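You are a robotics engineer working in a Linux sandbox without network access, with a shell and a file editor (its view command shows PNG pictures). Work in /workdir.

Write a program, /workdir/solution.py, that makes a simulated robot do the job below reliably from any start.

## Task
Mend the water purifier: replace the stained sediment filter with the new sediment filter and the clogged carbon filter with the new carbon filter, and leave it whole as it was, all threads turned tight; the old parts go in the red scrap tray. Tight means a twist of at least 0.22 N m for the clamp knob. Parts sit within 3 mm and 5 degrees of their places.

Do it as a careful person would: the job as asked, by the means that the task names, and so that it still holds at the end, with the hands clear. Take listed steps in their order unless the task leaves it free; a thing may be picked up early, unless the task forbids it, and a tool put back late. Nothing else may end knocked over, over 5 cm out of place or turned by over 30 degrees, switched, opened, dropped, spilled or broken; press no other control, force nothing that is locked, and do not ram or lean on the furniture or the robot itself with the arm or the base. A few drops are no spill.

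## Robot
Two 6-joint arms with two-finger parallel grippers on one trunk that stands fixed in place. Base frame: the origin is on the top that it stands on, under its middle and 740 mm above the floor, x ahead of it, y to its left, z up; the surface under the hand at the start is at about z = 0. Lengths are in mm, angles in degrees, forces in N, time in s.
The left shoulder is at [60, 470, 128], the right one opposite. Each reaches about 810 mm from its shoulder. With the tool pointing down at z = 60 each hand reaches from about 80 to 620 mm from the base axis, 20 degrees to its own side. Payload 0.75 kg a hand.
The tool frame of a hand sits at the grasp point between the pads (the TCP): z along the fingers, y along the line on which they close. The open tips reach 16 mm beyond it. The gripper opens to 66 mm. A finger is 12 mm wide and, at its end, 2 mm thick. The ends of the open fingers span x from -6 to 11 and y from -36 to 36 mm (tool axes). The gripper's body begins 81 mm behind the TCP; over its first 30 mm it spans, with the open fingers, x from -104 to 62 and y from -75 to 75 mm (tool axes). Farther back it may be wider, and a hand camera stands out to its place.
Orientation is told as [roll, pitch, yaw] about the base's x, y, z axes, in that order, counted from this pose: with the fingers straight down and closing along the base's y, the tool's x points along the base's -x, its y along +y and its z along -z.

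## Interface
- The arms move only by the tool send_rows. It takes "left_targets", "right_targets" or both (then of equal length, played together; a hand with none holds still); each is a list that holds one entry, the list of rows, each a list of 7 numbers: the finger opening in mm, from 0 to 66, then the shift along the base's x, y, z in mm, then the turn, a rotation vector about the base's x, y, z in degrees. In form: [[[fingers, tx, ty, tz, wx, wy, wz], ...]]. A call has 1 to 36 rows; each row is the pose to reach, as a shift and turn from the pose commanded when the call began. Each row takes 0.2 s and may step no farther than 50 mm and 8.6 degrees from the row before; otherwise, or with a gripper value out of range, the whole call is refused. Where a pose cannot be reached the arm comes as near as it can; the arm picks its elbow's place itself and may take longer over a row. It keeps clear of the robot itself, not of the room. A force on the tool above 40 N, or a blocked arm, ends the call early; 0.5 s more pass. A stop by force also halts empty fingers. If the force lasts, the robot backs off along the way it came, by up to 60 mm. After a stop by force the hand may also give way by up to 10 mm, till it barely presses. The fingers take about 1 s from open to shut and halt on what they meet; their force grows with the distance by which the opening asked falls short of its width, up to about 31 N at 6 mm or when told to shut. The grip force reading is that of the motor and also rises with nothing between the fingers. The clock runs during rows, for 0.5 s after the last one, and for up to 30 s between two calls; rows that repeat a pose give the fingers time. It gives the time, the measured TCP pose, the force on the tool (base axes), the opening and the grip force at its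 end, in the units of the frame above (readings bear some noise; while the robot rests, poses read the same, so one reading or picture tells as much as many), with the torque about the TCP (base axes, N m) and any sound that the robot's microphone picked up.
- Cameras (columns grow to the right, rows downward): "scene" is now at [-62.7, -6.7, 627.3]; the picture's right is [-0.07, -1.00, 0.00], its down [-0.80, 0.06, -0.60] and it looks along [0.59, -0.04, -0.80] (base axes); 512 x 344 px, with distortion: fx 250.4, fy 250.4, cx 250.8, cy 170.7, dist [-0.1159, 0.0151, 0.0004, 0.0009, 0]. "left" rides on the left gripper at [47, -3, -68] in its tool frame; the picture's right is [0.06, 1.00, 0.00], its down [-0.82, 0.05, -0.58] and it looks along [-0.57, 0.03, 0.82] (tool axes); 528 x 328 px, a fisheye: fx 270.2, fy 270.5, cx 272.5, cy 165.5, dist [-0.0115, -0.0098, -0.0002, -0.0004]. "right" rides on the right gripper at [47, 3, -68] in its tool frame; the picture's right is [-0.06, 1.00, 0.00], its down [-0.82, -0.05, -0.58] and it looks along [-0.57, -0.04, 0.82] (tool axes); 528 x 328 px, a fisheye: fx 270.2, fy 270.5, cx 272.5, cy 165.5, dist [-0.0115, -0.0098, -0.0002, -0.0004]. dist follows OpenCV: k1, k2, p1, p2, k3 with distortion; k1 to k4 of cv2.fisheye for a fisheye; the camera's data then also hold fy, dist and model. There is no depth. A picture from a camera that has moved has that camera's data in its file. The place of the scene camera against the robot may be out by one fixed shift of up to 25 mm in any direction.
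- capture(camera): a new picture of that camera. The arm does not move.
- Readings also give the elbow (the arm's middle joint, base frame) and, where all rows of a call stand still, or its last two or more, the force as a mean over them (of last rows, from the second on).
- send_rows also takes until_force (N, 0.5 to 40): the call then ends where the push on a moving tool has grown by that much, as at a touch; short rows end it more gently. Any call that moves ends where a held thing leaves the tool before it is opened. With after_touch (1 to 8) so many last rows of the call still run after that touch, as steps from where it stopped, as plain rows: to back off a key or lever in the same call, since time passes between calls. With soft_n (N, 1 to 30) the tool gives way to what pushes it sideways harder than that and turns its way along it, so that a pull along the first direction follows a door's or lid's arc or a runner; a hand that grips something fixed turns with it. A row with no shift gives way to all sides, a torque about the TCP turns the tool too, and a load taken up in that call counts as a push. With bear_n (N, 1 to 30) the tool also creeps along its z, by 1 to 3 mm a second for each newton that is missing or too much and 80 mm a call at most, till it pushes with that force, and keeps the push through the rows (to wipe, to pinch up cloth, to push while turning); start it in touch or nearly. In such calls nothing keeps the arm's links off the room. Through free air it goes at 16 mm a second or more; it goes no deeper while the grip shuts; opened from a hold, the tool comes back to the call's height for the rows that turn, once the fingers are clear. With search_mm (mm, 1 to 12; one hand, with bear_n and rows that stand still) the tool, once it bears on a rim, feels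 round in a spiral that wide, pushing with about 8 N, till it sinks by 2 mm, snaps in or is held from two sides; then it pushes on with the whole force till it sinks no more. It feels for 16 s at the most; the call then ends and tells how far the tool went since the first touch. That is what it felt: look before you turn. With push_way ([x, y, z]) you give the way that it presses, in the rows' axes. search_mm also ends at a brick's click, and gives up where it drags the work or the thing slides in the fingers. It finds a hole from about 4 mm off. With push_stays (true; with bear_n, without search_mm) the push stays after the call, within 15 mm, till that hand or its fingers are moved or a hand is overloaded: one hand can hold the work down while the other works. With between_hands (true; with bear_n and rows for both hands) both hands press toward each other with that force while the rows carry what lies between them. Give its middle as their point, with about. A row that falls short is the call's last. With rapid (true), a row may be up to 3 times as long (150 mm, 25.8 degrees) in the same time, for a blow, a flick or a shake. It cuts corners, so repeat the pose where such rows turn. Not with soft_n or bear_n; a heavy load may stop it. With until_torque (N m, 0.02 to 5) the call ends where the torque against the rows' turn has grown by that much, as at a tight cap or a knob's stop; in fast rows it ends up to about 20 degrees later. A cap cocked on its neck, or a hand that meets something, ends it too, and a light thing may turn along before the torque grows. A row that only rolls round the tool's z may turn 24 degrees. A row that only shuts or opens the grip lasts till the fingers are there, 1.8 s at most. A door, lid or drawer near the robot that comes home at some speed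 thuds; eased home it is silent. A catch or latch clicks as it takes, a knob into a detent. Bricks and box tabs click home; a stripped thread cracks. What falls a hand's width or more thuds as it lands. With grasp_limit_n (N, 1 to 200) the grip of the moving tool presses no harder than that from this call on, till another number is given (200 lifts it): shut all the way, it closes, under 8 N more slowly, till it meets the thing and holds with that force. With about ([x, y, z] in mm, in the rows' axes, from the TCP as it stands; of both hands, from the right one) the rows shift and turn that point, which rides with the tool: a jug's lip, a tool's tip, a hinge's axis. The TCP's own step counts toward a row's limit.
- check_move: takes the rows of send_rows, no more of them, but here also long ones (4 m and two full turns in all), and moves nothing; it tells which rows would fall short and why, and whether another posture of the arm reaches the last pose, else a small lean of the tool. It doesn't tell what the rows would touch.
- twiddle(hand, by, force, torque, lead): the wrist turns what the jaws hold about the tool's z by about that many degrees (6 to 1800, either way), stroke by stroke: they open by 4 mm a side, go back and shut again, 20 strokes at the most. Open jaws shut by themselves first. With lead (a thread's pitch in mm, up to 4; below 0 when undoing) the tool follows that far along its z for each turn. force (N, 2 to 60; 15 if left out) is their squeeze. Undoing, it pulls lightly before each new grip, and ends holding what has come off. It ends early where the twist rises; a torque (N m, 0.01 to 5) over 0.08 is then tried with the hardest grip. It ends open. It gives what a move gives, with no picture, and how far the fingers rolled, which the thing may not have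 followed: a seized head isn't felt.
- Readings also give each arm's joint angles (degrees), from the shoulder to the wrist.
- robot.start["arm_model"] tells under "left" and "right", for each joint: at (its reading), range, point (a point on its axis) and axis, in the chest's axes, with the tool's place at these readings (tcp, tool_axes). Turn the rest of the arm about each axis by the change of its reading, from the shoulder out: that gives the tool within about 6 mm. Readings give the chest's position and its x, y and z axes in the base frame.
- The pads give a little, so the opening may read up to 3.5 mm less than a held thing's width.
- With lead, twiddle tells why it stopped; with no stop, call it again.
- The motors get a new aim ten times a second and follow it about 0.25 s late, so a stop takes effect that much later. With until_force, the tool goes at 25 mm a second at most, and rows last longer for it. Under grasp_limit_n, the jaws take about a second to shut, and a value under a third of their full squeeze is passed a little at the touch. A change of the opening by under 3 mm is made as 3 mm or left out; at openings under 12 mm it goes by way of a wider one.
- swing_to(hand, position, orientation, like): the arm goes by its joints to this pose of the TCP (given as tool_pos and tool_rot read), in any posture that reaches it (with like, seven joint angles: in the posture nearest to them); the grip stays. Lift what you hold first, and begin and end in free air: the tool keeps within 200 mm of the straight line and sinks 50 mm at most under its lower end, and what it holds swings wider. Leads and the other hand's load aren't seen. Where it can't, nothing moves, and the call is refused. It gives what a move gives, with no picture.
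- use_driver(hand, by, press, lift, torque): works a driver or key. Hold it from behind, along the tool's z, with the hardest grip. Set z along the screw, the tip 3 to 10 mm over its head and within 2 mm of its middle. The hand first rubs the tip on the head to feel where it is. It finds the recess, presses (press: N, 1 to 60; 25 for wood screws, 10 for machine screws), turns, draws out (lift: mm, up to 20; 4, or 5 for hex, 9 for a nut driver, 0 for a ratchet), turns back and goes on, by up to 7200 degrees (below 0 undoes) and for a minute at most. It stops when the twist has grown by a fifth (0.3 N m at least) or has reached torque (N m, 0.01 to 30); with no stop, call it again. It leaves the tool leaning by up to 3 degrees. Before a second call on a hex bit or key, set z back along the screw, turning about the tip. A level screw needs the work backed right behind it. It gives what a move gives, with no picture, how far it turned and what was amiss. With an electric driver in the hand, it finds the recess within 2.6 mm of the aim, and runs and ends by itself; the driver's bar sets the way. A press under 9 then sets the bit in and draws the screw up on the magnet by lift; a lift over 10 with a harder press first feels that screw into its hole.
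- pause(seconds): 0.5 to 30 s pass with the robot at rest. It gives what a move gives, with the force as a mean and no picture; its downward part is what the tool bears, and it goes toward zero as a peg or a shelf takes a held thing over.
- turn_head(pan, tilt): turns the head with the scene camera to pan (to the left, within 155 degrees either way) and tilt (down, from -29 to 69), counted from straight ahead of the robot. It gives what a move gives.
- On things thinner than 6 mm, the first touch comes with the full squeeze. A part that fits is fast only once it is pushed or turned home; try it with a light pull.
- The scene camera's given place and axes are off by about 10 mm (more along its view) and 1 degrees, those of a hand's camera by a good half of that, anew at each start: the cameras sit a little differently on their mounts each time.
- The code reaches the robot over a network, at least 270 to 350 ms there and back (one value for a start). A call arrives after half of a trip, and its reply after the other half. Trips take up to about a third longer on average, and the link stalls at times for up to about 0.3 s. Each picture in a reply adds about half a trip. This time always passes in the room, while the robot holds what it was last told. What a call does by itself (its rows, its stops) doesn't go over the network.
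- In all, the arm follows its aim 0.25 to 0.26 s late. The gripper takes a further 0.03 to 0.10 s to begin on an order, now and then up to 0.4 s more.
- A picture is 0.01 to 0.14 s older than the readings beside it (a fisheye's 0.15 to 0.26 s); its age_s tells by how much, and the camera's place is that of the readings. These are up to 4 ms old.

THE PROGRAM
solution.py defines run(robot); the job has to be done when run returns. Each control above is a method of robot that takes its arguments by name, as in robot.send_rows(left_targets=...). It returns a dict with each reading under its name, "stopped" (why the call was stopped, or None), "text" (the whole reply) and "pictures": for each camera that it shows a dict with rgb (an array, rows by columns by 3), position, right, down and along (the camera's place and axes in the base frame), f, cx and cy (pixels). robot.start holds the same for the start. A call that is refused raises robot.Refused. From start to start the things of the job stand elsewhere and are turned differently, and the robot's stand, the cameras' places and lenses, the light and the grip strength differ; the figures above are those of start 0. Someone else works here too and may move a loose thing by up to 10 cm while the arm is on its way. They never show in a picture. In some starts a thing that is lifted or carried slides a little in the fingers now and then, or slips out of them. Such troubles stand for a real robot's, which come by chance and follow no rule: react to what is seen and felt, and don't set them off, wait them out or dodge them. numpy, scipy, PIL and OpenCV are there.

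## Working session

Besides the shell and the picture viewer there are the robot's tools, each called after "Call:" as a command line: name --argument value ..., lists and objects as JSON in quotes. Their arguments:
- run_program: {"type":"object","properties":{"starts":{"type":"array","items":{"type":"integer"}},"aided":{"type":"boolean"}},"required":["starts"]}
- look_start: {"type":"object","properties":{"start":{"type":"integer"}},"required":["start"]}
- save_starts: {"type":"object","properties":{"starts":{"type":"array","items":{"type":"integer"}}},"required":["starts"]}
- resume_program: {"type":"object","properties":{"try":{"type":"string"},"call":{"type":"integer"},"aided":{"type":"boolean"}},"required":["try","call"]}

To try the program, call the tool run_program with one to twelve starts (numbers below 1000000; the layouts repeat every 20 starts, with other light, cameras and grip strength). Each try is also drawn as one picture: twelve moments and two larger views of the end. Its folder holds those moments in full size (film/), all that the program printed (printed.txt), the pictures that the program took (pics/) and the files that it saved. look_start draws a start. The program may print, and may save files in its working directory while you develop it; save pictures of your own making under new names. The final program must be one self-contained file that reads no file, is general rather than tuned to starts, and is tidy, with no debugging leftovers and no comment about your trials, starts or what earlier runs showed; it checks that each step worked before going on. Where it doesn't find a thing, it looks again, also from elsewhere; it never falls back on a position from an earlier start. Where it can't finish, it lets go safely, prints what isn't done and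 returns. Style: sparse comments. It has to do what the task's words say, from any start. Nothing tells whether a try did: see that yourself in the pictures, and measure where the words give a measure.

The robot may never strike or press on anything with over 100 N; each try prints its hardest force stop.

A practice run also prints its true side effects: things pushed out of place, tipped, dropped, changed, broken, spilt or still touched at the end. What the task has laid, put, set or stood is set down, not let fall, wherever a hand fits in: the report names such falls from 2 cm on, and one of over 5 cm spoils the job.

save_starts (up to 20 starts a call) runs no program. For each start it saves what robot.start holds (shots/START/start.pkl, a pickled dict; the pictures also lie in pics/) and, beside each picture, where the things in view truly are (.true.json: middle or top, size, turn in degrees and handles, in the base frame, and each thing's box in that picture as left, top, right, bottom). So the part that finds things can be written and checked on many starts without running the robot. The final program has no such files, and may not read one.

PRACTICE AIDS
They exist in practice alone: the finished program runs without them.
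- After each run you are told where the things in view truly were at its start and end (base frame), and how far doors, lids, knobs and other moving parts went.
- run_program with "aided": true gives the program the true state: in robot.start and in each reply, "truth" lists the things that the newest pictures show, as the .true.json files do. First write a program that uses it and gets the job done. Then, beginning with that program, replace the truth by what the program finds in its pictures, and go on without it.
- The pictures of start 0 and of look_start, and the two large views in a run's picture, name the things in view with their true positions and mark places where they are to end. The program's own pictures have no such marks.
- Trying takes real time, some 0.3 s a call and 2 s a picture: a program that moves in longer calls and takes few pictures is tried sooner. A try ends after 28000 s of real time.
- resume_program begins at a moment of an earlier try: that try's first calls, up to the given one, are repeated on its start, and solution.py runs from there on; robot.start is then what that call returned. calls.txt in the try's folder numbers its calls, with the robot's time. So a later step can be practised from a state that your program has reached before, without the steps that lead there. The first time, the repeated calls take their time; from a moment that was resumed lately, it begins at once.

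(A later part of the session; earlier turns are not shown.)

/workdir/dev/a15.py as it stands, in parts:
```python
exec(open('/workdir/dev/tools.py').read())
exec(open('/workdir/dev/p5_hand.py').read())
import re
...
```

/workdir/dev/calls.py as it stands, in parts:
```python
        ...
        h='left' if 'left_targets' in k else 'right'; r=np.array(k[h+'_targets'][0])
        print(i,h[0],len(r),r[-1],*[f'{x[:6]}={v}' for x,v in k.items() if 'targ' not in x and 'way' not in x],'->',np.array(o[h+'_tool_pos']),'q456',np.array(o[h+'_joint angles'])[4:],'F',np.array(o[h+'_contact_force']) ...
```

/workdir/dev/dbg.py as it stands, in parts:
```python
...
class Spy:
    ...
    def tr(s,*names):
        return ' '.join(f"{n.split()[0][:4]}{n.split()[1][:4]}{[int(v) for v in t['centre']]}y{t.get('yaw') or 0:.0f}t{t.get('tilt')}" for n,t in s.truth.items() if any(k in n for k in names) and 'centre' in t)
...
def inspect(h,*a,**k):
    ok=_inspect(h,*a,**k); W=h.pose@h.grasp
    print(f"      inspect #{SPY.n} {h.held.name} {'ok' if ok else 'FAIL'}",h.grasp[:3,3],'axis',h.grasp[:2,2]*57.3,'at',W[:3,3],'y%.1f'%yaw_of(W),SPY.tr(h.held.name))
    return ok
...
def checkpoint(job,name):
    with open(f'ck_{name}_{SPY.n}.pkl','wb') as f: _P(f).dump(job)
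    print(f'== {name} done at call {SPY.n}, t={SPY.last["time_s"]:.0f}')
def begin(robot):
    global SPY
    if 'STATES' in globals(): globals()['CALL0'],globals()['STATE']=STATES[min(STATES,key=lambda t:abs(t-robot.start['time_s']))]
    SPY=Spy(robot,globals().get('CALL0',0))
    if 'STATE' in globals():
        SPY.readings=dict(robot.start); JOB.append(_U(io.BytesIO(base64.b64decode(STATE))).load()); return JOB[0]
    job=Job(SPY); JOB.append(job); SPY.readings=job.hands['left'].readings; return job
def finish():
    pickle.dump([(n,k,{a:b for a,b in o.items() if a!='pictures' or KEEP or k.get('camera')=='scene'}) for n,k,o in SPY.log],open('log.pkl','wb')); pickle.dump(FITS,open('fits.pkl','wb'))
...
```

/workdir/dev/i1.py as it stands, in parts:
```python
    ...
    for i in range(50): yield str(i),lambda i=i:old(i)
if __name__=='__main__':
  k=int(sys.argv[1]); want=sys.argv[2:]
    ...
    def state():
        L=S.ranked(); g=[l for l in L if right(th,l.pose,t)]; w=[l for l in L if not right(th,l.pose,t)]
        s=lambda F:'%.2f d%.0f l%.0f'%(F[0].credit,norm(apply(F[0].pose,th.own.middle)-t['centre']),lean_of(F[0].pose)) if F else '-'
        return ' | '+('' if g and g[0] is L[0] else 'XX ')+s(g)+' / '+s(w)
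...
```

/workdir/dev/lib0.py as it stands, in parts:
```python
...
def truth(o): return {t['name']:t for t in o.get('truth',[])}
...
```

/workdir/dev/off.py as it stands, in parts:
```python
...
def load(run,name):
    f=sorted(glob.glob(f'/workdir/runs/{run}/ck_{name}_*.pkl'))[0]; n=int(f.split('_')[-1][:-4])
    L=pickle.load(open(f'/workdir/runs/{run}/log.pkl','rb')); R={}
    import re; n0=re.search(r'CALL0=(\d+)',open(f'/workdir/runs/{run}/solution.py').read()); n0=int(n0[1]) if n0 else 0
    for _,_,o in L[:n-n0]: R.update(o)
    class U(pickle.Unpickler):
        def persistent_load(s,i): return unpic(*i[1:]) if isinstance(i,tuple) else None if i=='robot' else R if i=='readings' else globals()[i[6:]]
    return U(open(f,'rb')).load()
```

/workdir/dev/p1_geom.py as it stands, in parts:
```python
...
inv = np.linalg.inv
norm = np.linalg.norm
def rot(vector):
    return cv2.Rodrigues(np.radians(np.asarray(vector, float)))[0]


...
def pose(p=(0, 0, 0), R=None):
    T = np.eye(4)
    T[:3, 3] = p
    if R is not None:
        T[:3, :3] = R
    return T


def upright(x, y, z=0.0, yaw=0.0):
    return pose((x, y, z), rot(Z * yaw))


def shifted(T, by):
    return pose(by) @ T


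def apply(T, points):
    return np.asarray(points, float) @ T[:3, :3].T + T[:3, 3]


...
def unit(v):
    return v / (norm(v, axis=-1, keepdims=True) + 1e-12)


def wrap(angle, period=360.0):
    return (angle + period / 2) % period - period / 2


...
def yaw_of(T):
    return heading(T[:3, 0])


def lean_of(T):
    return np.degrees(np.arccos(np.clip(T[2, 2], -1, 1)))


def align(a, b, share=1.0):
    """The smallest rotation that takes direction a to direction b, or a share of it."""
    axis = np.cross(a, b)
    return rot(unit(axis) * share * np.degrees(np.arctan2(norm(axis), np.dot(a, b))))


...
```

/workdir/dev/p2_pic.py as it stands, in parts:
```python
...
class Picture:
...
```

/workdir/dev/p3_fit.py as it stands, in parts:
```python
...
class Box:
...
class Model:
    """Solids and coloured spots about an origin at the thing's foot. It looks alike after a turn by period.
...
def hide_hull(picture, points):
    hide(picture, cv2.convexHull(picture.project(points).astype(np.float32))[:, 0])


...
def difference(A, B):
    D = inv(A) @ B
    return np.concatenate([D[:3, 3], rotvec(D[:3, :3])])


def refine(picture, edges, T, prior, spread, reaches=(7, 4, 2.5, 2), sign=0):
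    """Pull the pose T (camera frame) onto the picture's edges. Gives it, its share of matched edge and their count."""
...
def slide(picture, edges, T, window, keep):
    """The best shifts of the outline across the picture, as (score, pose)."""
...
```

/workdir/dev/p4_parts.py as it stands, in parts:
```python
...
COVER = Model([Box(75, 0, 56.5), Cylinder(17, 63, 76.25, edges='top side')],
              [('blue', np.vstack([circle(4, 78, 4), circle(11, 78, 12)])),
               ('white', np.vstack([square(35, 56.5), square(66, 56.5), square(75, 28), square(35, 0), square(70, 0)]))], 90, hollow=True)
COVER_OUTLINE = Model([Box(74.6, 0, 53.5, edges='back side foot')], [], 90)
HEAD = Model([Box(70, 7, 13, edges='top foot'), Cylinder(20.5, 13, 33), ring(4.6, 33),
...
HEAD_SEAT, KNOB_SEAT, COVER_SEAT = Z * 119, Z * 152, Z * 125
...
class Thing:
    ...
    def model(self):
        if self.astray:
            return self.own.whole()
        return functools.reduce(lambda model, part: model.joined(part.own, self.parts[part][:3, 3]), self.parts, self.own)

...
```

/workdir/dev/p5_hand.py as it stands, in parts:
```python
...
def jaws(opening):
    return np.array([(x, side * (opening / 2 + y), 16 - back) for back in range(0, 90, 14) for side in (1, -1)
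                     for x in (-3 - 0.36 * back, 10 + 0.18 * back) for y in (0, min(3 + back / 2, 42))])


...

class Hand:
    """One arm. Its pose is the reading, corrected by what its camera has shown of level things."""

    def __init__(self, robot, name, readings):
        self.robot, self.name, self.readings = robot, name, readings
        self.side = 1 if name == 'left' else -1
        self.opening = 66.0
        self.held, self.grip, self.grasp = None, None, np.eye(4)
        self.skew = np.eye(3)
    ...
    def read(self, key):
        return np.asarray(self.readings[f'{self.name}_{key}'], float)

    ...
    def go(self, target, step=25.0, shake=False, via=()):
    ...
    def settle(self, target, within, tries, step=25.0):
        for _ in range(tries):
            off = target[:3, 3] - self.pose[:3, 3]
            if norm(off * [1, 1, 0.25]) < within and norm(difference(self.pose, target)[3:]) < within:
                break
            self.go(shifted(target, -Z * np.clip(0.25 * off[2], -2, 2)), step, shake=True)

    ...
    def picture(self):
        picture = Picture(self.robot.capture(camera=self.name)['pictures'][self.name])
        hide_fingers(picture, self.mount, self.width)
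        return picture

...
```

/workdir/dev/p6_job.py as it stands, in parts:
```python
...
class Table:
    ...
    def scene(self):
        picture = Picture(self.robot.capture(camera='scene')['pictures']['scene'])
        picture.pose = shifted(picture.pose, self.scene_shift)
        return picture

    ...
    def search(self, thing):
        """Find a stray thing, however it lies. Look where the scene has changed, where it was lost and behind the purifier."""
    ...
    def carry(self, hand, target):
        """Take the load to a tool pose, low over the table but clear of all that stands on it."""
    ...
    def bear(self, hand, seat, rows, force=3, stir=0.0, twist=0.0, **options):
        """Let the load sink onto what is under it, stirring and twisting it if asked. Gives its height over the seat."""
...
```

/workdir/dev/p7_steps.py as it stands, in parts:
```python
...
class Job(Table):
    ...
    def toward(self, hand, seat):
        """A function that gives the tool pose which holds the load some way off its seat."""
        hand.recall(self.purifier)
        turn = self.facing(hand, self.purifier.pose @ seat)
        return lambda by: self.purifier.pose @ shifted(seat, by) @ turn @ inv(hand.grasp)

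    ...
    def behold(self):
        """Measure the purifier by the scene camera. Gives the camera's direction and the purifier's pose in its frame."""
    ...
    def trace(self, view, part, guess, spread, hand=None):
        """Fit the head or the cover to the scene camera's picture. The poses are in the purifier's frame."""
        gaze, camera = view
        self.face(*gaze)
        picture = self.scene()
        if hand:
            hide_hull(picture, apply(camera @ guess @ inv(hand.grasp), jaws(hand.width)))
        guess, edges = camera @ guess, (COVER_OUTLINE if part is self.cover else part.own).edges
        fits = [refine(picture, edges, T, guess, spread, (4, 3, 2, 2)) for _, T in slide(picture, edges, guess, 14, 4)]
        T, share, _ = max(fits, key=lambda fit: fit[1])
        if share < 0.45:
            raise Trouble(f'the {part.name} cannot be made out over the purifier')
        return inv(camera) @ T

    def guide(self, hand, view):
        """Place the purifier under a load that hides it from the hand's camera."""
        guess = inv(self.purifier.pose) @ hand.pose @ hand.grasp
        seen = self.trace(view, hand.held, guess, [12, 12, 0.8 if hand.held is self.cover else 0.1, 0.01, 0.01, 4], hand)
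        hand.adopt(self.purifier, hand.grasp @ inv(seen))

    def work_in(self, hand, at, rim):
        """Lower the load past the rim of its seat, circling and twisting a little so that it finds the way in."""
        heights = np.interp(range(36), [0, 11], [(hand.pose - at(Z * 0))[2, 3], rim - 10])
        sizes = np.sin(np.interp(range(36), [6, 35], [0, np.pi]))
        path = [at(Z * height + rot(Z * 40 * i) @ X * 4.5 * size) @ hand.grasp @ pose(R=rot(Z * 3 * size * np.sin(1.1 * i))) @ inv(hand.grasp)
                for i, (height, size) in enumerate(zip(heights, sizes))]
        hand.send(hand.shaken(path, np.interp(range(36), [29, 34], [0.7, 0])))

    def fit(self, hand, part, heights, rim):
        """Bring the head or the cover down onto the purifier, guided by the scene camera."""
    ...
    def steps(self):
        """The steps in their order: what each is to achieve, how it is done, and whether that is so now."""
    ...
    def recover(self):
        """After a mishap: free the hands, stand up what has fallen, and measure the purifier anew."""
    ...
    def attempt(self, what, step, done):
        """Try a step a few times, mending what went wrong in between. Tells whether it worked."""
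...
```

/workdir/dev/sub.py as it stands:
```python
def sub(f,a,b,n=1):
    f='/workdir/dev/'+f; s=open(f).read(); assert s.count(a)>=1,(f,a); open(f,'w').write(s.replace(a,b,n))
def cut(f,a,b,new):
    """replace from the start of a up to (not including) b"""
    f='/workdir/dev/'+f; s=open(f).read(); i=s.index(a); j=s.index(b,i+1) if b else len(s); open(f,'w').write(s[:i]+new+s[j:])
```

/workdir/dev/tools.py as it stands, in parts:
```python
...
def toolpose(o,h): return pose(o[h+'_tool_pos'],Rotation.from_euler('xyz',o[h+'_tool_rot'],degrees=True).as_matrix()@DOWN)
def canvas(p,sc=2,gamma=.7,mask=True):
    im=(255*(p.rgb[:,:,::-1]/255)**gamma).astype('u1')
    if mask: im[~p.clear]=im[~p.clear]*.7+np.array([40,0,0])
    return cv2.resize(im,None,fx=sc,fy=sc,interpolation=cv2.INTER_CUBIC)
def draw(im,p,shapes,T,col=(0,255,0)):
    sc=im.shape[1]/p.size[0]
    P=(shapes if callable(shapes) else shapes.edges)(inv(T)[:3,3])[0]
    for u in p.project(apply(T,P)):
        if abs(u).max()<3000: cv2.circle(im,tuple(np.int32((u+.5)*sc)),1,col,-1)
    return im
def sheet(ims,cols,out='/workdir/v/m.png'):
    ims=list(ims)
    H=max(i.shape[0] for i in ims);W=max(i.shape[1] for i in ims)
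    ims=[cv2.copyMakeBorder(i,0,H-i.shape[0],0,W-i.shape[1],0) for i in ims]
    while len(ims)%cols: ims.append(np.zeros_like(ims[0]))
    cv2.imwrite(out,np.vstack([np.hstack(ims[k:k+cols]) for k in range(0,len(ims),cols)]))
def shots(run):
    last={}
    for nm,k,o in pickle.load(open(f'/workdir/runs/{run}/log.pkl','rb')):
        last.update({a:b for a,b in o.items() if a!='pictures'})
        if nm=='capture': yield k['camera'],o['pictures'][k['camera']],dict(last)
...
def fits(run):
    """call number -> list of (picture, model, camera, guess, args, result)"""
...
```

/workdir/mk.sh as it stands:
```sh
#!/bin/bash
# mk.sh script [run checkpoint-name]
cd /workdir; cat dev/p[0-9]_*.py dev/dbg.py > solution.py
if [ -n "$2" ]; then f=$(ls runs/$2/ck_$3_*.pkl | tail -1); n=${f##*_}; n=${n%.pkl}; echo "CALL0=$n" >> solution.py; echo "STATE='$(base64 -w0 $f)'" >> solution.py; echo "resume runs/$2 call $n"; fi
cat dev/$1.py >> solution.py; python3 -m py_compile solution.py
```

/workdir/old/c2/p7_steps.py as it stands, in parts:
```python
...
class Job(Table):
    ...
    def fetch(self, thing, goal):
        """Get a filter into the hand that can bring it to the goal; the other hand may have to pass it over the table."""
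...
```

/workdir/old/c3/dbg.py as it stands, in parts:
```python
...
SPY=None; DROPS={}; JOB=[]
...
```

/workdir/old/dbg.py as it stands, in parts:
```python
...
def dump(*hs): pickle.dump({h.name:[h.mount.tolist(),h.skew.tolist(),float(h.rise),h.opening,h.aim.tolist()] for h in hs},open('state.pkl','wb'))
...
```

```bash
cd /workdir; cat > /tmp/a.py <<'E'
exec(open('/workdir/dev/tools.py').read())
L=pickle.load(open('/workdir/runs/069_start76/log.pkl','rb'))
ims=[]
for n in (873,905,908,917,920,927):
    nm,k,o=L[n-1]; p=Picture(o['pictures']['scene'])
    print(n,[(t['name'],t['centre'],t.get('yaw'),t.get('tilt')) for t in o['truth'] if 'purifier' in t['name']])
    im=p.rgb[20:200,170:350,::-1].astype('u1'); ims.append(cv2.resize(im,None,fx=3,fy=3,interpolation=cv2.INTER_CUBIC))
sheet(ims,3)
E
python3 /tmp/a.py
```

```text
873 [('water purifier', [344.0, 50.0, 83.0], -101.0, 0), ('purifier cover', [26.0, 231.0, 39.0], -178.0, 0)]
905 [('water purifier', [344.0, 50.0, 83.0], -101.0, 0), ('purifier cover', [350.0, 91.0, 236.0], 170.0, 1), ('purifier leaflet', [569.0, -23.0, 133.0], -88.0, 0)]
908 [('water purifier', [344.0, 50.0, 83.0], -101.0, 0), ('purifier cover', [347.0, 73.0, 222.0], 171.0, 1), ('purifier leaflet', [569.0, -23.0, 133.0], -88.0, 0)]
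917 [('water purifier', [344.0, 50.0, 83.0], -101.0, 0), ('purifier cover', [347.0, 72.0, 184.0], 167.0, 1), ('purifier leaflet', [569.0, -23.0, 133.0], -88.0, 0)]
920 [('water purifier', [344.0, 50.0, 83.0], -101.0, 0), ('purifier cover', [346.0, 73.0, 192.0], 167.0, 1), ('purifier leaflet', [569.0, -23.0, 133.0], -88.0, 0)]
927 [('water purifier', [344.0, 50.0, 83.0], -101.0, 0), ('purifier cover', [348.0, 72.0, 168.0], 170.0, 4)]
```

View /workdir/v/m.png

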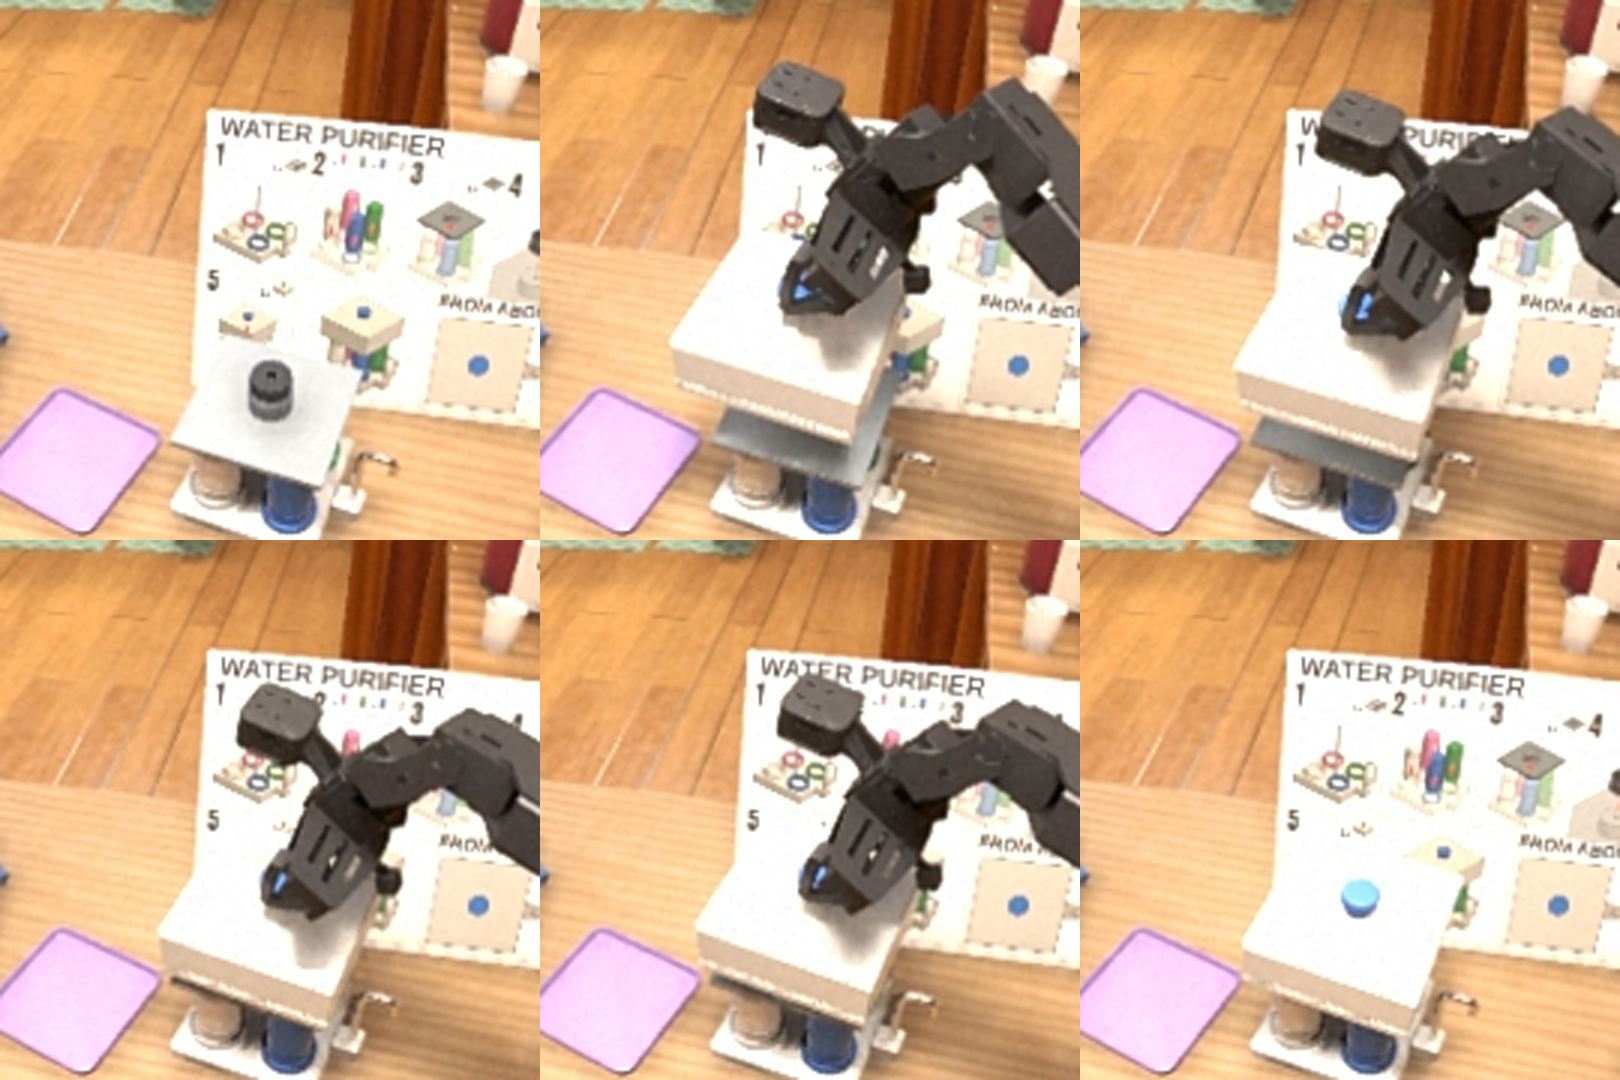

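```bash
cd /workdir; cat > /tmp/a.py <<'E'
import glob,re,numpy as np
np.set_printoptions(precision=1,suppress=True,linewidth=200)
for f in sorted(glob.glob('runs/*/printed.txt')):
    held=None; rows={}
    for l in open(f,errors='ignore'):
        m=re.search(r'inspect #\d+ (cover|filter head)',l)
        if m: held=m[1]
        m=re.search(r'guide #(\d+).*seen \[(.*?)\].*true \[(.*?)\] (\S+)',l)
        if m:
            s=np.array(m[2].split(),float); t=np.array([*m[3].split(),m[4]],float); rows.setdefault(held,[]).append(s-t)
        m=re.search(r'^\s+bear (\S+) #',l)
        if m and held in rows and 'last' in rows: pass
    if rows: print(f.split('/')[1],' | '.join('%s n%d med %s max %.0f'%(k[-5:],len(v),np.median(v,0),np.abs(np.array(v)[:,:2]).max()) for k,v in rows.items()))
E
python3 /tmp/a.py
```

```text
030_start10  head n6 med [1.2 0.8 3.5] max 3
030_start11  head n3 med [ 0.1 -0.9  0. ] max 4 | cover n7 med [-1.2 -0.3 -3.4] max 4
030_start12  head n3 med [-0.7  0.5 -0.1] max 2 | cover n5 med [-0.2  1.1 -3.2] max 2
030_start13  head n3 med [-0.1 -0.6  0.6] max 1 | cover n4 med [-1.2 -0.2 -6. ] max 2
030_start15  head n3 med [-1.1  1.1 -1.3] max 4 | cover n6 med [-1.6  3.8 -4.9] max 5
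030_start17  head n3 med [ 0.1 -0.6  0. ] max 1 | cover n5 med [-0.8  2.6 -4.8] max 3
031_start10  head n22 med [-0.8  0.7  1.3] max 1
032_start17 cover n7 med [-0.4  1.6 -0.8] max 3
033_start17 cover n17 med [-0.7  0.8 -1.1] max 1
034_start17 cover n23 med [-0.7  0.4 -0.3] max 2
035_start10  head n16 med [-0.9  0.7  1.3] max 2
036_start21  head n3 med [-0.6 -0.6  0.9] max 1 | cover n4 med [-0.4 -0.8 -0.5] max 1
036_start22  head n2 med [-0.2 -0.5  1.6] max 1
036_start25  head n5 med [-1.5 -2.4 -0.4] max 3 | cover n3 med [-1.6 -0.2 -0.6] max 2
036_start30  head n2 med [-0.5  0.4  1.6] max 1 | cover n3 med [-2.3 -0.6 -1.4] max 3
036_start37  head n2 med [-0.3 -0.8  0.9] max 1 | cover n3 med [-0.6  0.8 -0.9] max 1
049_start41 cover n11 med [-2.8 -2.  -0.4] max 13
049_start44 cover n35 med [-0.1 -0.3  1.9] max 11
049_start51 cover n13 med [-0.3 -0.6 -0.4] max 14
049_start52 cover n11 med [-0.4 -0.6 -1.1] max 12
059_start62  head n2 med [-1.6 -0.3  2.4] max 2
059_start63  head n4 med [-0.2 -1.2  1.7] max 2
059_start64  head n2 med [ 0.1 -2.   1.6] max 2
059_start65  head n2 med [ 0.2 -2.   1.8] max 2 | cover n4 med [-1.3  2.  -2.2] max 2
060_start100  head n5 med [ 1.3 -0.8  2. ] max 1 | cover n5 med [-0.2  0.1  0.9] max 1
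060_start102  head n2 med [-0.3 -0.2  1.3] max 0 | cover n4 med [-2.2 -0.6  0.5] max 2
060_start65  head n2 med [-0.  -1.8  0.9] max 3 | cover n4 med [-0.8  0.4 -1.3] max 1
068_start70 cover n7 med [ 1.3 -2.  -0.1] max 12
068_start71 cover n8 med [-1.6 -0.8 -0.8] max 16
068_start73 cover n10 med [ 0.  -0.5 -0.1] max 7
069_start75  head n3 med [-0.1 -0.3  0.8] max 1 | cover n4 med [-0.7  1.  -1.2] max 1
069_start76  head n2 med [-1.5 -2.   1.6] max 2 | cover n15 med [-3.8  2.5 -1.6] max 38
```

```bash
cd /workdir; cat > dev/tr.py <<'E'
# offline set of guide / final-check pictures from the logs
exec(open('/workdir/dev/tools.py').read())
import re
src=open('/workdir/dev/p5_hand.py').read(); exec(src[:src.index('class Hand')])
def cases(run):
    d=f'/workdir/runs/{run}'
    try: L=pickle.load(open(d+'/log.pkl','rb')); F=fits(run)
    except Exception as e: return []
    s=open(d+'/solution.py').read(); n0=re.search(r'\nCALL0=(\d+)',s); n0=int(n0[1]) if n0 else 0
    if 'STATES=' in s: return []
    out=[]; view=None; held=None; last={}; state=[]
    for nm,k,o in L: last.update({a:b for a,b in o.items() if a!='pictures'}); state.append(dict(last))
    for l in open(d+'/printed.txt',errors='ignore'):
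        m=re.search(r'spot #(\d+) purifier ok',l)
        if m and int(m[1]) in F: view=(int(m[1]),F[int(m[1])][-1])
        m=re.search(r'inspect #\d+ (cover|filter head) \w+ \[(.*?)\] axis \[(.*?)\]',l)
        if m: held=m[1]; gp=np.array(m[2].split(),float); ga=np.array(m[3].split(),float)/57.3
        m=re.search(r'carry #\d+ t\d+ (\w+)',l)
        if m: hand=m[1]
        m=re.search(r'guide #(\d+).*guess \[(.*?)\] seen \[(.*?)\] y(\S+) lean \[(.*?)\]',l)
        fin=re.search(r'== s12 done at call (\d+)',l)
        if not (m or fin) or not view: continue
        n=int((m or fin)[1]); nm,k,o=L[n-1-n0]
        if 'pictures' not in o or 'truth' not in o or 'scene' not in o['pictures']: continue
        t={x['name'].split()[-1]:x for x in o['truth']}; key=held.split()[-1]
        if key not in t or 'purifier' not in t: continue
        out.append(dict(run=run,n=n,part=key,view=view,data=o['pictures']['scene'],final=bool(fin),truth=t[key],purifier=t['purifier'],
            guess=np.array(m[2].split(),float) if m else np.zeros(3),seen=np.array(m[3].split(),float) if m else np.zeros(3),yaw=float(m[4]) if m else out[-1]['yaw'] if out else 0,
            lean=np.array(m[5].split(),float) if m else np.zeros(2),tool=toolpose(state[n-1-n0],hand),gp=gp,ga=ga,width=state[n-1-n0][hand+'_gripper_width']))
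    return out
if __name__=='__main__':
    C=[]
    for d in sorted(glob.glob('/workdir/runs/0[3-9]*')):
        if 'guide #' in open(d+'/printed.txt',errors='ignore').read():
            c=cases(d.split('/')[-1]); C+=c; print(d[-12:],len(c),end='; ')
    pickle.dump([{**c,'view':(c['view'][0],c['view'][1][0].rgb.astype('u1'),c['view'][1][5][0],c['view'][1][2],c['view'][1][3])} for c in C],open('/workdir/dev/trace_set.pkl','wb'))
E
python3 dev/tr.py
```

```text
/030_start10 6; /030_start11 10; /030_start12 8; /030_start13 7; /030_start15 9; /030_start17 8; /031_start10 22; /032_start17 7; /033_start17 17; /034_start17 23; /035_start10 16; /036_start21 8; /036_start22 2; /036_start25 9; /036_start30 6; /036_start37 6; /049_start41 11; /049_start44 35; /049_start51 13; /049_start52 11; /059_start62 2; /059_start63 4; /059_start64 2; /059_start65 7; 060_start100 11; 060_start102 7; /060_start65 7; /068_start70 9; /068_start71 10; /068_start73 12; /069_start75 8; /069_start76 18; 
```

```bash
cd /workdir; cat > dev/tr2.py <<'E'
__name__='x'; exec(open('/workdir/dev/tr.py').read())
C=pickle.load(open('/workdir/dev/trace_set.pkl','rb'))
def prep(c):
    p=Picture(c['data']); cam=c['view'][2]; W=p.pose@cam
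    P,L=c['purifier'],c['truth']; yaw=P['yaw']+90*round((yaw_of(W)-P['yaw'])/90)
    F=upright(*(np.array(P['centre'])-rot(Z*P['yaw'])@[28,0,0])[:2],0,yaw)
    seat=COVER_SEAT if c['part']=='cover' else HEAD_SEAT
    true=apply(inv(F),L['centre'])-Z*(39 if c['part']=='cover' else 16.5)
    tyaw=wrap(L['yaw']-yaw,90)
    R=align(Z,unit(np.array([*c['lean']/57.3,1])))@rot(Z*wrap(c['yaw'],90))
    guess=pose(seat+c['guess'],R)
    if not c['final']:
        Rw=W[:3,:3]@guess[:3,:3]; Rt=c['tool'][:3,:3]; Rg=Rt.T@Rw; Rg=align(Rg[:,2],np.array([*c['ga'],-np.sqrt(1-c['ga']@c['ga'])]))@Rg
        hide_hull(p,apply(cam@guess@inv(pose(c['gp'],Rg)),jaws(c['width'])))
    eye=inv(cam)[:3,3]; a=unit(-eye*[1,1,0]); V=np.array([a,np.cross(Z,a),Z])
    return p,cam,guess,true,tyaw,V
if 'RUN' in os.environ:
    from collections import defaultdict
    D=defaultdict(list)
    for c in C:
        if c['final']: continue
        p,cam,guess,true,tyaw,V=prep(c); seat=COVER_SEAT if c['part']=='cover' else HEAD_SEAT
        D[c['run'],c['part']].append([*V@(seat+c['seen']-true),wrap(c['yaw']-tyaw,90)])
    for k,v in D.items(): print(k,len(v),np.median(v,0).round(1))
E
RUN=1 python3 dev/tr2.py
```

```text
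('030_start10', 'head') 6 [-0.9 -0.9  3.5 -0.1]
('030_start11', 'head') 3 [-0.7 -0.3  0.   0.6]
('030_start11', 'cover') 7 [-0.7  1.  -3.4  0.2]
('030_start12', 'head') 3 [ 0.2  0.7 -0.1  0.5]
('030_start12', 'cover') 5 [ 0.9  0.4 -3.2  0.5]
('030_start13', 'head') 3 [-0.4  0.7  0.6  0.5]
('030_start13', 'cover') 4 [ 0.7  1.1 -6.  -0.1]
('030_start15', 'head') 3 [ 1.8  0.3 -1.3  0. ]
('030_start15', 'cover') 6 [ 4.  -0.3 -5.  -0.4]
('030_start17', 'head') 3 [-0.8 -0.3  0.   0.6]
('030_start17', 'cover') 5 [ 2.7  1.  -4.8  1.2]
('031_start10', 'head') 22 [ 0.9 -0.5  1.3 -0.1]
('032_start17', 'cover') 7 [ 1.5  0.7 -0.8  0.6]
('033_start17', 'cover') 17 [ 0.7  0.8 -1.1  0.9]
('034_start17', 'cover') 23 [ 0.3  0.7 -0.3  0.8]
('035_start10', 'head') 16 [ 1.2 -0.4  1.3  0. ]
('036_start21', 'head') 3 [-0.8  0.1  0.9 -0.2]
('036_start21', 'cover') 4 [-0.9 -0.  -0.5  0.8]
('036_start22', 'head') 2 [-0.4 -0.3  1.5  0.5]
('036_start25', 'head') 5 [-0.9  2.7 -0.4  1.5]
('036_start25', 'cover') 3 [ 0.8  1.4 -0.6 -1. ]
('036_start30', 'head') 2 [ 0.6 -0.2  1.5  0.1]
('036_start30', 'cover') 3 [ 2.2  1.2 -1.4 -0.6]
('036_start37', 'head') 2 [-0.8  0.2  1.   0.9]
('036_start37', 'cover') 3 [ 0.8  0.6 -0.9  1. ]
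('049_start41', 'cover') 11 [-2.  -0.2 -0.4  0.3]
('049_start44', 'cover') 35 [-0.5  1.   1.9  0. ]
('049_start51', 'cover') 13 [ 0.5  0.4 -0.4  0.3]
('049_start52', 'cover') 11 [-0.   0.1 -1.1  0.6]
('059_start62', 'head') 2 [-1.6  0.4  2.3  0.2]
('059_start63', 'head') 4 [-0.7  1.   1.6  1.2]
('059_start64', 'head') 2 [-1.9 -0.   1.5 -0.7]
('059_start65', 'head') 2 [-1.5  1.2  1.8  1.1]
('059_start65', 'cover') 4 [ 2.1 -0.1 -2.2  0.1]
('060_start100', 'head') 5 [-1.4 -0.5  2.   0.1]
('060_start100', 'cover') 5 [0.4 0.1 0.9 0.3]
('060_start102', 'head') 2 [-0.3 -0.   1.3  0.1]
('060_start102', 'cover') 4 [-2.1  0.7  0.5  0.4]
('060_start65', 'head') 2 [-1.4  1.2  0.9  0.9]
('060_start65', 'cover') 4 [ 0.9  0.2 -1.4 -0.1]
('068_start70', 'cover') 7 [ 1.4 -0.6 -0.1  0.2]
('068_start71', 'cover') 8 [ 0.6  0.3 -0.9  0.4]
('068_start73', 'cover') 10 [-0.6  0.5 -0.1 -0.6]
('069_start75', 'head') 3 [-0.   0.3  0.8 -0.7]
('069_start75', 'cover') 4 [ 1.2  0.1 -1.3  0.1]
('069_start76', 'head') 2 [-1.5  2.   1.5 -0.4]
('069_start76', 'cover') 15 [ 3.1  2.7 -1.6 -0.4]
```

```bash
cd /workdir; cat > /tmp/a.py <<'E'
exec(open('/workdir/dev/tr2.py').read())
F=fits('069_start76'); ims=[]
def crop(im,sc): return im[80*sc:205*sc,205*sc:320*sc]
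p,m,cam,g,a,o=F[873][-1]; ims.append(crop(draw(canvas(p,5,2.),p,m,o[0]),5))
for c in C:
    if c['run']=='069_start76' and c['n'] in (920,927):
        p,cam,guess,true,tyaw,V=prep(c)
        T=cam@pose(COVER_SEAT+c['seen'],guess[:3,:3])
        im=draw(canvas(p,5,2.),p,COVER if c['final'] else COVER_OUTLINE,T); ims.append(crop(im,5))
sheet(ims,3)
E
python3 /tmp/a.py
```

```text
(no output)
```

View /workdir/v/m.png

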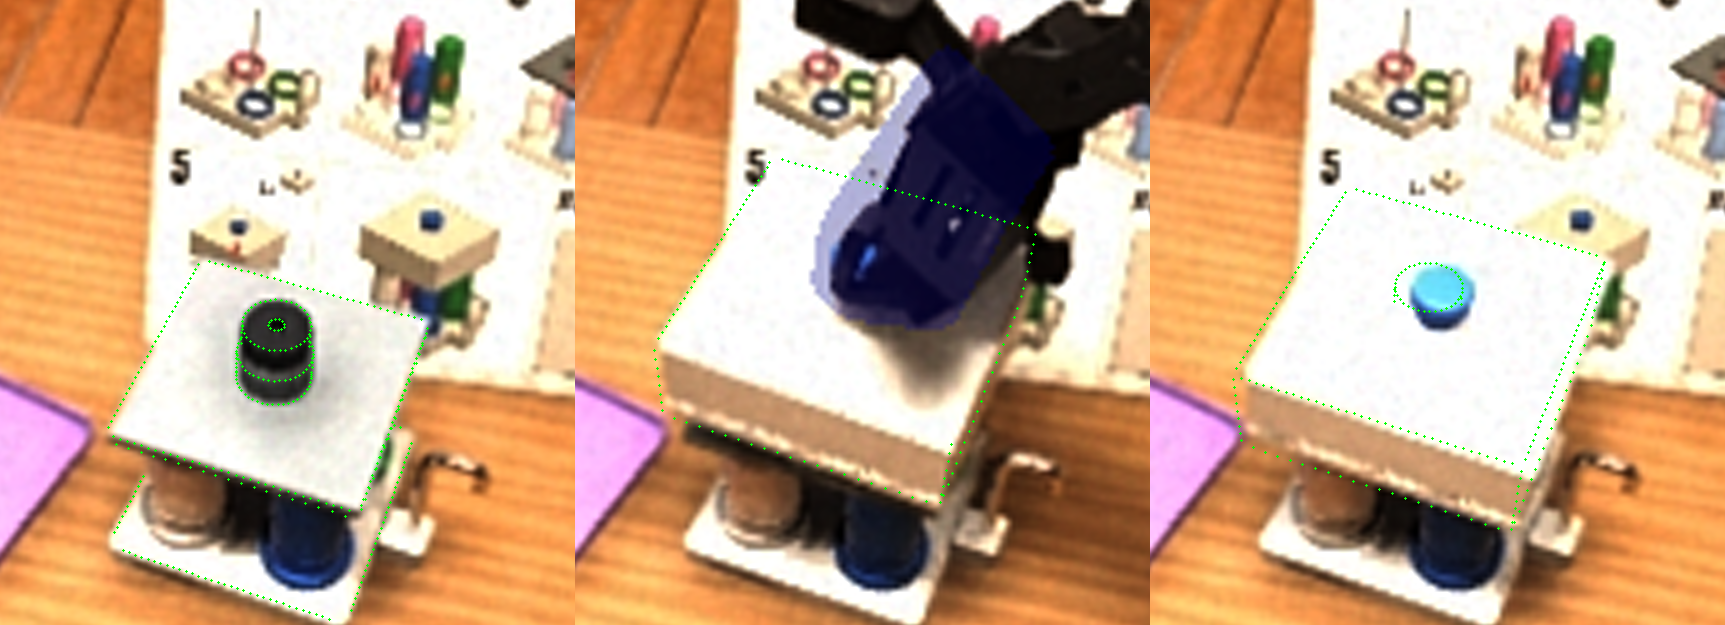

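```bash
cd /workdir; cat > /tmp/a.py <<'E'
exec(open('/workdir/dev/tr2.py').read())
from collections import defaultdict
S=[(c,*prep(c)) for c in C if c['part']=='cover' and not c['final']]
for s in S: s[1].edge_maps
def ev(model,name,window=14,prior=0,verbose=False,keep=4,reaches=(4,3,2,2)):
    D=defaultdict(list); rng=np.random.default_rng(0)
    for c,p,cam,guess,true,tyaw,V in S:
        G=guess.copy(); G[2,3]=true[2]; G[:2,3]=true[:2]+rng.normal(0,5,2); G=cam@G
        fits=[refine(p,model.edges,T,G,[12,12,.8,.01,.01,4],reaches) for _,T in slide(p,model.edges,G,window,keep)]
        T,q,_=max(fits,key=lambda f:f[1]-prior*norm((f[0]-G)[:3,3])); T=inv(cam)@T
        D[c['run']].append([*V@(T[:3,3]-true),wrap(yaw_of(T)-tyaw,90),q])
    A=np.vstack(list(D.values())); M=np.array([np.median(v,0) for v in D.values()])
    print(name,'gross',(norm(A[:,:2],axis=1)>8).sum(),'>3:',(norm(A[:,:2],axis=1)>3).sum(),'mean',M.mean(0).round(2),'sd',M.std(0)[:4].round(2),'max',np.abs(M).max(0)[:4].round(1),'minq %.2f'%A[:,4].min())
    if verbose:
        for k,v in D.items(): print('   ',k,len(v),np.median(v,0).round(1),np.std(v,0).round(1))
    return D
if 1:
    ev(COVER_OUTLINE,'now')
    for h,z in ((74.6,53.5),(74.6,55),(74,55),(74,53.5),(75,54.5)):
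        ev(Model([Box(h,0,z)],[],90),f'all {h} {z}')
E
time python3 /tmp/a.py
```

```text
now gross 3 >3: 12 mean [ 0.11  0.54 -0.04  0.23  0.86] sd [0.94 0.58 0.12 0.57] max [2.  1.8 0.4 1. ] minq 0.63
all 74.6 53.5 gross 4 >3: 88 mean [-1.78  0.52 -0.03  0.31  0.82] sd [1.31 0.88 0.13 0.5 ] max [3.8 3.5 0.4 1.2] minq 0.59
all 74.6 55 gross 9 >3: 136 mean [-2.7   0.6  -0.19  0.36  0.8 ] sd [1.58 0.9  0.15 0.56] max [6.1 3.7 0.6 1.4] minq 0.59
all 74 55 gross 11 >3: 168 mean [-3.46  0.51  0.12  0.32  0.8 ] sd [1.51 0.99 0.12 0.5 ] max [5.9 3.9 0.4 1.1] minq 0.57
all 74 53.5 gross 5 >3: 140 mean [-2.61  0.45  0.23  0.28  0.81] sd [1.26 0.92 0.13 0.46] max [4.6 3.6 0.5 1. ] minq 0.57
all 75 54.5 gross 11 >3: 100 mean [-1.94  0.59 -0.29  0.42  0.8 ] sd [1.54 0.83 0.16 0.66] max [5.4 3.2 0.6 1.7] minq 0.61
real	1m59.648s
user	1m49.673s
sys	0m4.577s
```

```bash
cd /workdir; cat > /tmp/b.py <<'E'
src=open('/tmp/a.py').read(); exec(src[:src.index('if 1:')])
M2=Model([*COVER_OUTLINE.shapes,COVER.shapes[1]],[],90)
ev(COVER_OUTLINE,'prior',prior=1/150)
ev(M2,'handle prior',prior=1/150,verbose=True)
for c in C:
    if c['final'] and c['part']=='cover':
        p,cam,guess,true,tyaw,V=prep(c); G=cam@pose(COVER_SEAT); out=[]
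        for m,sp in ((COVER_OUTLINE,[8,8,4,3,3,4]),(M2,[8,8,4,3,3,4]),(M2,[8,8,1.5,3,3,4])):
            fs=[refine(p,m.edges,T,G,sp,(4,3,2,2)) for _,T in slide(p,m.edges,G,14,4)]
            T,q,_=max(fs,key=lambda f:f[1]); out.append('%s %.2f'%(difference(G,T).round(1),q))
        print(c['run'][4:],(true-COVER_SEAT).round(0),c['truth']['tilt'],*out)
E
time python3 /tmp/b.py
```

```text
prior gross 1 >3: 12 mean [ 0.1   0.56 -0.04  0.23  0.86] sd [0.93 0.63 0.12 0.57] max [2.  2.4 0.4 1. ] minq 0.63
handle prior gross 0 >3: 10 mean [ 0.08  0.56 -0.05  0.23  0.86] sd [0.9  0.64 0.12 0.57] max [2.  2.4 0.4 1.1] minq 0.61
    030_start11 7 [-0.1  1.1  0.1  0.2  0.9] [0.9 0.5 0.2 0.5 0. ]
    030_start12 5 [-0.6  0.4 -0.   1.   0.9] [0.9 0.5 0.1 0.4 0. ]
    030_start13 4 [-0.8  1.1 -0.1 -0.2  0.8] [1.6 1.6 0.1 0.2 0.1]
    030_start15 6 [ 1.5 -0.5 -0.  -1.   0.8] [0.8 0.2 0.1 0.4 0. ]
    030_start17 5 [-0.1  0.5 -0.4  0.9  0.8] [0.8 0.6 0.2 0.4 0. ]
    032_start17 7 [ 0.9  0.8 -0.1  0.6  0.9] [1.2 0.5 0.2 0.3 0. ]
    033_start17 17 [ 0.1  0.8 -0.1  0.9  0.9] [0.4 0.3 0.1 0.4 0. ]
    034_start17 23 [0.  0.8 0.  0.8 0.9] [0.5 0.4 0.1 0.3 0. ]
    036_start21 4 [-1.1  0.  -0.   0.7  0.9] [0.4 0.1 0.1 0.3 0. ]
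    036_start25 3 [ 0.4  1.4 -0.1 -0.9  0.8] [0.4 0.1 0.  0.2 0. ]
    036_start30 3 [ 1.5  1.2  0.1 -0.5  0.9] [0.7 0.3 0.1 0.2 0. ]
    036_start37 3 [-0.   0.7  0.1  1.1  0.9] [0.2 0.7 0.1 0.  0. ]
    049_start41 11 [-2.  -0.2 -0.1  0.3  0.8] [0.5 0.5 0.1 0.3 0. ]
    049_start44 35 [0.7 1.3 0.1 0.  0.9] [0.5 0.5 0.1 0.3 0. ]
    049_start51 13 [ 0.2  0.5 -0.2  0.3  0.9] [0.6 0.5 0.1 0.5 0. ]
    049_start52 11 [-0.4  0.2 -0.3  0.6  0.8] [0.7 0.9 0.3 0.3 0. ]
    059_start65 4 [ 0.1 -0.  -0.1  0.3  0.8] [0.8 0.7 0.1 0.3 0. ]
    060_start100 5 [1.  0.  0.1 0.4 0.9] [0.3 0.4 0.1 0.3 0. ]
    060_start102 4 [-1.7  0.7 -0.1  0.4  0.9] [0.5 0.4 0.1 0.3 0. ]
    060_start65 4 [-0.2  0.3 -0.1  0.2  0.8] [1.  0.2 0.1 0.2 0. ]
    068_start70 7 [ 1.5 -0.5  0.   0.2  0.9] [0.2 0.5 0.1 0.1 0. ]
    068_start71 8 [ 0.2  0.3 -0.2  0.5  0.9] [0.2 0.4 0.1 0.2 0. ]
    068_start73 10 [-0.6  0.5  0.  -0.6  0.8] [0.5 0.6 0.1 0.2 0. ]
    069_start75 4 [ 0.3 -0.1 -0.1  0.1  0.9] [0.4 0.1 0.1 0.3 0. ]
    069_start76 15 [ 1.3  2.4  0.  -0.5  0.7] [0.8 1.  0.1 1.1 0. ]
start21 [0. 0. 0.] 0 [-0.2  0.2  0.9  0.9 -0.5 -0.5] 0.91 [-0.1  0.3  0.7  0.9 -0.5 -0.5] 0.90 [ 0.   0.5  0.4  0.9 -0.5 -0.5] 0.90
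start25 [1. 1. 0.] 0 [1.2 0.2 1.2 0.1 0.2 0.2] 0.92 [0.6 0.9 0.1 0.8 0.3 0.1] 0.89 [0.5 1.  0.1 0.8 0.4 0.1] 0.88
start30 [2. 1. 0.] 0 [ 0.6  0.2  1.  -0.1  0.3 -0.1] 0.96 [ 0.4  0.3  0.7 -0.   0.7 -0.1] 0.94 [ 0.2  0.3  0.5 -0.   0.8 -0.1] 0.94
start37 [1. 0. 0.] 0 [ 0.4  1.   0.5  0.7  0.4 -0.2] 0.97 [ 0.5  1.2  0.1  1.3  0.2 -0.2] 0.93 [ 0.5  1.2  0.1  1.3  0.2 -0.2] 0.93
start65 [-0. -0.  0.] 0 [-0.9  1.3 -0.7  0.1  0.4  0.1] 0.92 [-1.5  1.9 -1.5  0.6  0.8  0.1] 0.88 [-0.8  1.  -0.5  0.5  0.6  0.1] 0.87
start100 [ 1. -0.  0.] 0 [-0.2  1.2  0.6  0.8  0.7 -0.1] 0.94 [-0.3  1.5  0.2  1.1  0.6 -0.2] 0.91 [-0.3  1.6  0.1  1.1  0.6 -0.2] 0.91
start102 [ 2. -1.  0.] 0 [ 0.9 -0.7  0.2  0.4 -0.5  0. ] 0.92 [ 1.2 -0.6 -0.2  0.4 -1.1 -0.1] 0.89 [ 1.1 -0.6 -0.1  0.4 -1.1 -0.1] 0.89
start65 [0. 0. 0.] 0 [-0.9  1.  -0.6  0.2  0.6 -0.5] 0.92 [-1.6  1.6 -1.5  0.8  0.9 -0.6] 0.88 [-0.8  0.8 -0.5  0.7  0.7 -0.6] 0.87
start70 [-2.  2.  0.] 0 [-0.4  0.6  0.3 -0.3 -0.3  0. ] 0.97 [-0.1  0.5 -0.1 -0.3 -0.7  0.1] 0.94 [-0.1  0.5 -0.  -0.3 -0.7  0.1] 0.94
start70 [-1.  0.  0.] 0 [-0.5 -0.1  0.6 -0.3 -0.1 -0.1] 0.97 [-0.2 -0.2  0.2 -0.3 -0.6 -0. ] 0.94 [-0.1 -0.2  0.2 -0.3 -0.6 -0. ] 0.94
start71 [-1.  0.  0.] 0 [ 1.  -0.3 -1.3 -1.1 -1.   0.4] 0.96 [ 1.4 -0.4 -1.9 -0.9 -1.4  0.5] 0.94 [ 0.7 -0.2 -0.9 -1.  -1.1  0.5] 0.93
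start71 [0. 0. 0.] 0 [ 2.  -1.  -1.5 -1.2 -0.8  0.3] 0.96 [ 2.2 -1.  -1.9 -0.9 -1.   0.4] 0.93 [ 1.5 -0.9 -1.  -1.  -0.9  0.3] 0.93
start73 [0. 0. 0.] 0 [-0.2  0.5  1.   0.1 -0.8 -0. ] 0.92 [-0.2  0.7  0.7  0.5 -0.3  0.2] 0.89 [-0.1  0.8  0.4  0.6 -0.3  0.2] 0.90
start73 [0. 0. 0.] 0 [-0.2  0.5  1.2 -0.2 -1.  -0.2] 0.92 [-0.1  0.8  0.8  0.5 -0.5  0.1] 0.90 [ 0.   1.   0.5  0.6 -0.5  0.1] 0.90
start75 [-0. -2.  0.] 0 [-1.3  0.4 -0.9  0.1  0.4  0. ] 0.90 [-1.4  0.5 -1.2  0.6  0.4  0. ] 0.88 [-1.1 -0.1 -0.5  0.5  0.3  0.1] 0.88
start76 [ 6. -0.  4.] 4 [ 1.9  2.9  3.3  2.   2.3 -1.4] 0.61 [ 1.9  2.7  3.4  1.9  3.  -1.2] 0.64 [ 1.5  3.9  0.4  1.   2.8 -1.4] 0.62
real	1m6.819s
user	0m59.581s
sys	0m5.480s
```

```bash
cd /workdir; cp -r dev/p*.py old/c8/ 2>/dev/null; cat > /tmp/e.py <<'E'
exec(open('/workdir/dev/sub.py').read())
sub('p4_parts.py',"COVER_OUTLINE = Model([Box(74.6, 0, 53.5, edges='back side foot')], [], 90)","COVER_OUTLINE = Model([Box(74.6, 0, 53.5, edges='back side foot'), COVER.shapes[1]], [], 90)")
sub('p7_steps.py',"""        T, share, _ = max(fits, key=lambda fit: fit[1])
        if share < 0.45:""","""        T, share, _ = max(fits, key=lambda fit: fit[1] - norm((fit[0] - guess)[:3, 3]) / 150)
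        if share < 0.45:""")
sub('p7_steps.py',"def work_in(self, hand, at, rim):","def work_in(self, hand, at, rim, radius=4.5, deep=10):")
sub('p7_steps.py',"rim - 10])","rim - deep])")
sub('p7_steps.py',"X * 4.5 * size","X * radius * size")
E
python3 /tmp/e.py
cat > dev/h1.py <<'E'
def run(robot):
    job=begin(robot); rng=np.random.default_rng(1)
    try:
        for s in list(job.steps())[:2]: job.attempt(*s)
        hand,part,purifier=job.far,job.cover,job.purifier; seat=job.seats[part]
        for _ in range(3):
            try:
                view=job.behold(); job.fetch(hand,part,shifted(purifier.pose@seat,Z*52)); hand.inspect()
                at=job.toward(hand,seat); job.carry(hand,at(Z*68)); break
            except Trouble as e: print('TROUBLE',e); job.recover()
        checkpoint(job,'over')
        for k in range(18):
            radius,deep=[(4.5,10),(7,10),(7,15)][k%3]; off=rot(Z*(60*(k//3)+15))@X*6
            hand.inspect(); job.guide(hand,view)
            at2=lambda by: at(by+off)
            for _ in range(3):
                hand.settle(at2(Z*20),0.8,2,step=8); job.guide(hand,view)
                o=difference(at2(Z*20)@hand.grasp,hand.pose@hand.grasp)
                if norm(o[:2])<1.8 and norm(o[3:])<1.5: break
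            P0=SPY.truth['water purifier']
            job.work_in(hand,at2,7,radius,deep); b=job.bear(hand,purifier.pose@seat,5); l=lean_of(hand.pose@hand.grasp)
            pic=hand.picture(); hand.inspect(pic); l2=lean_of(hand.pose@hand.grasp); b2=(hand.pose@hand.grasp)[2,3]-125
            job.scene(); t=SPY.truth; print('RESULT',radius,deep,off[:2],'bear %.1f lean %.1f inspected %.1f %.1f'%(b,l,b2,l2),'true z',t['purifier cover']['centre'][2]-164,'tilt',t['purifier cover']['tilt'],t['water purifier']['centre'],t['water purifier']['yaw'],'F',hand.read('contact_force'))
            hand.go(at(Z*30),7)
    finally: finish(); print('.'*2500)
E
./mk.sh h1
```

```text
(no output)
```

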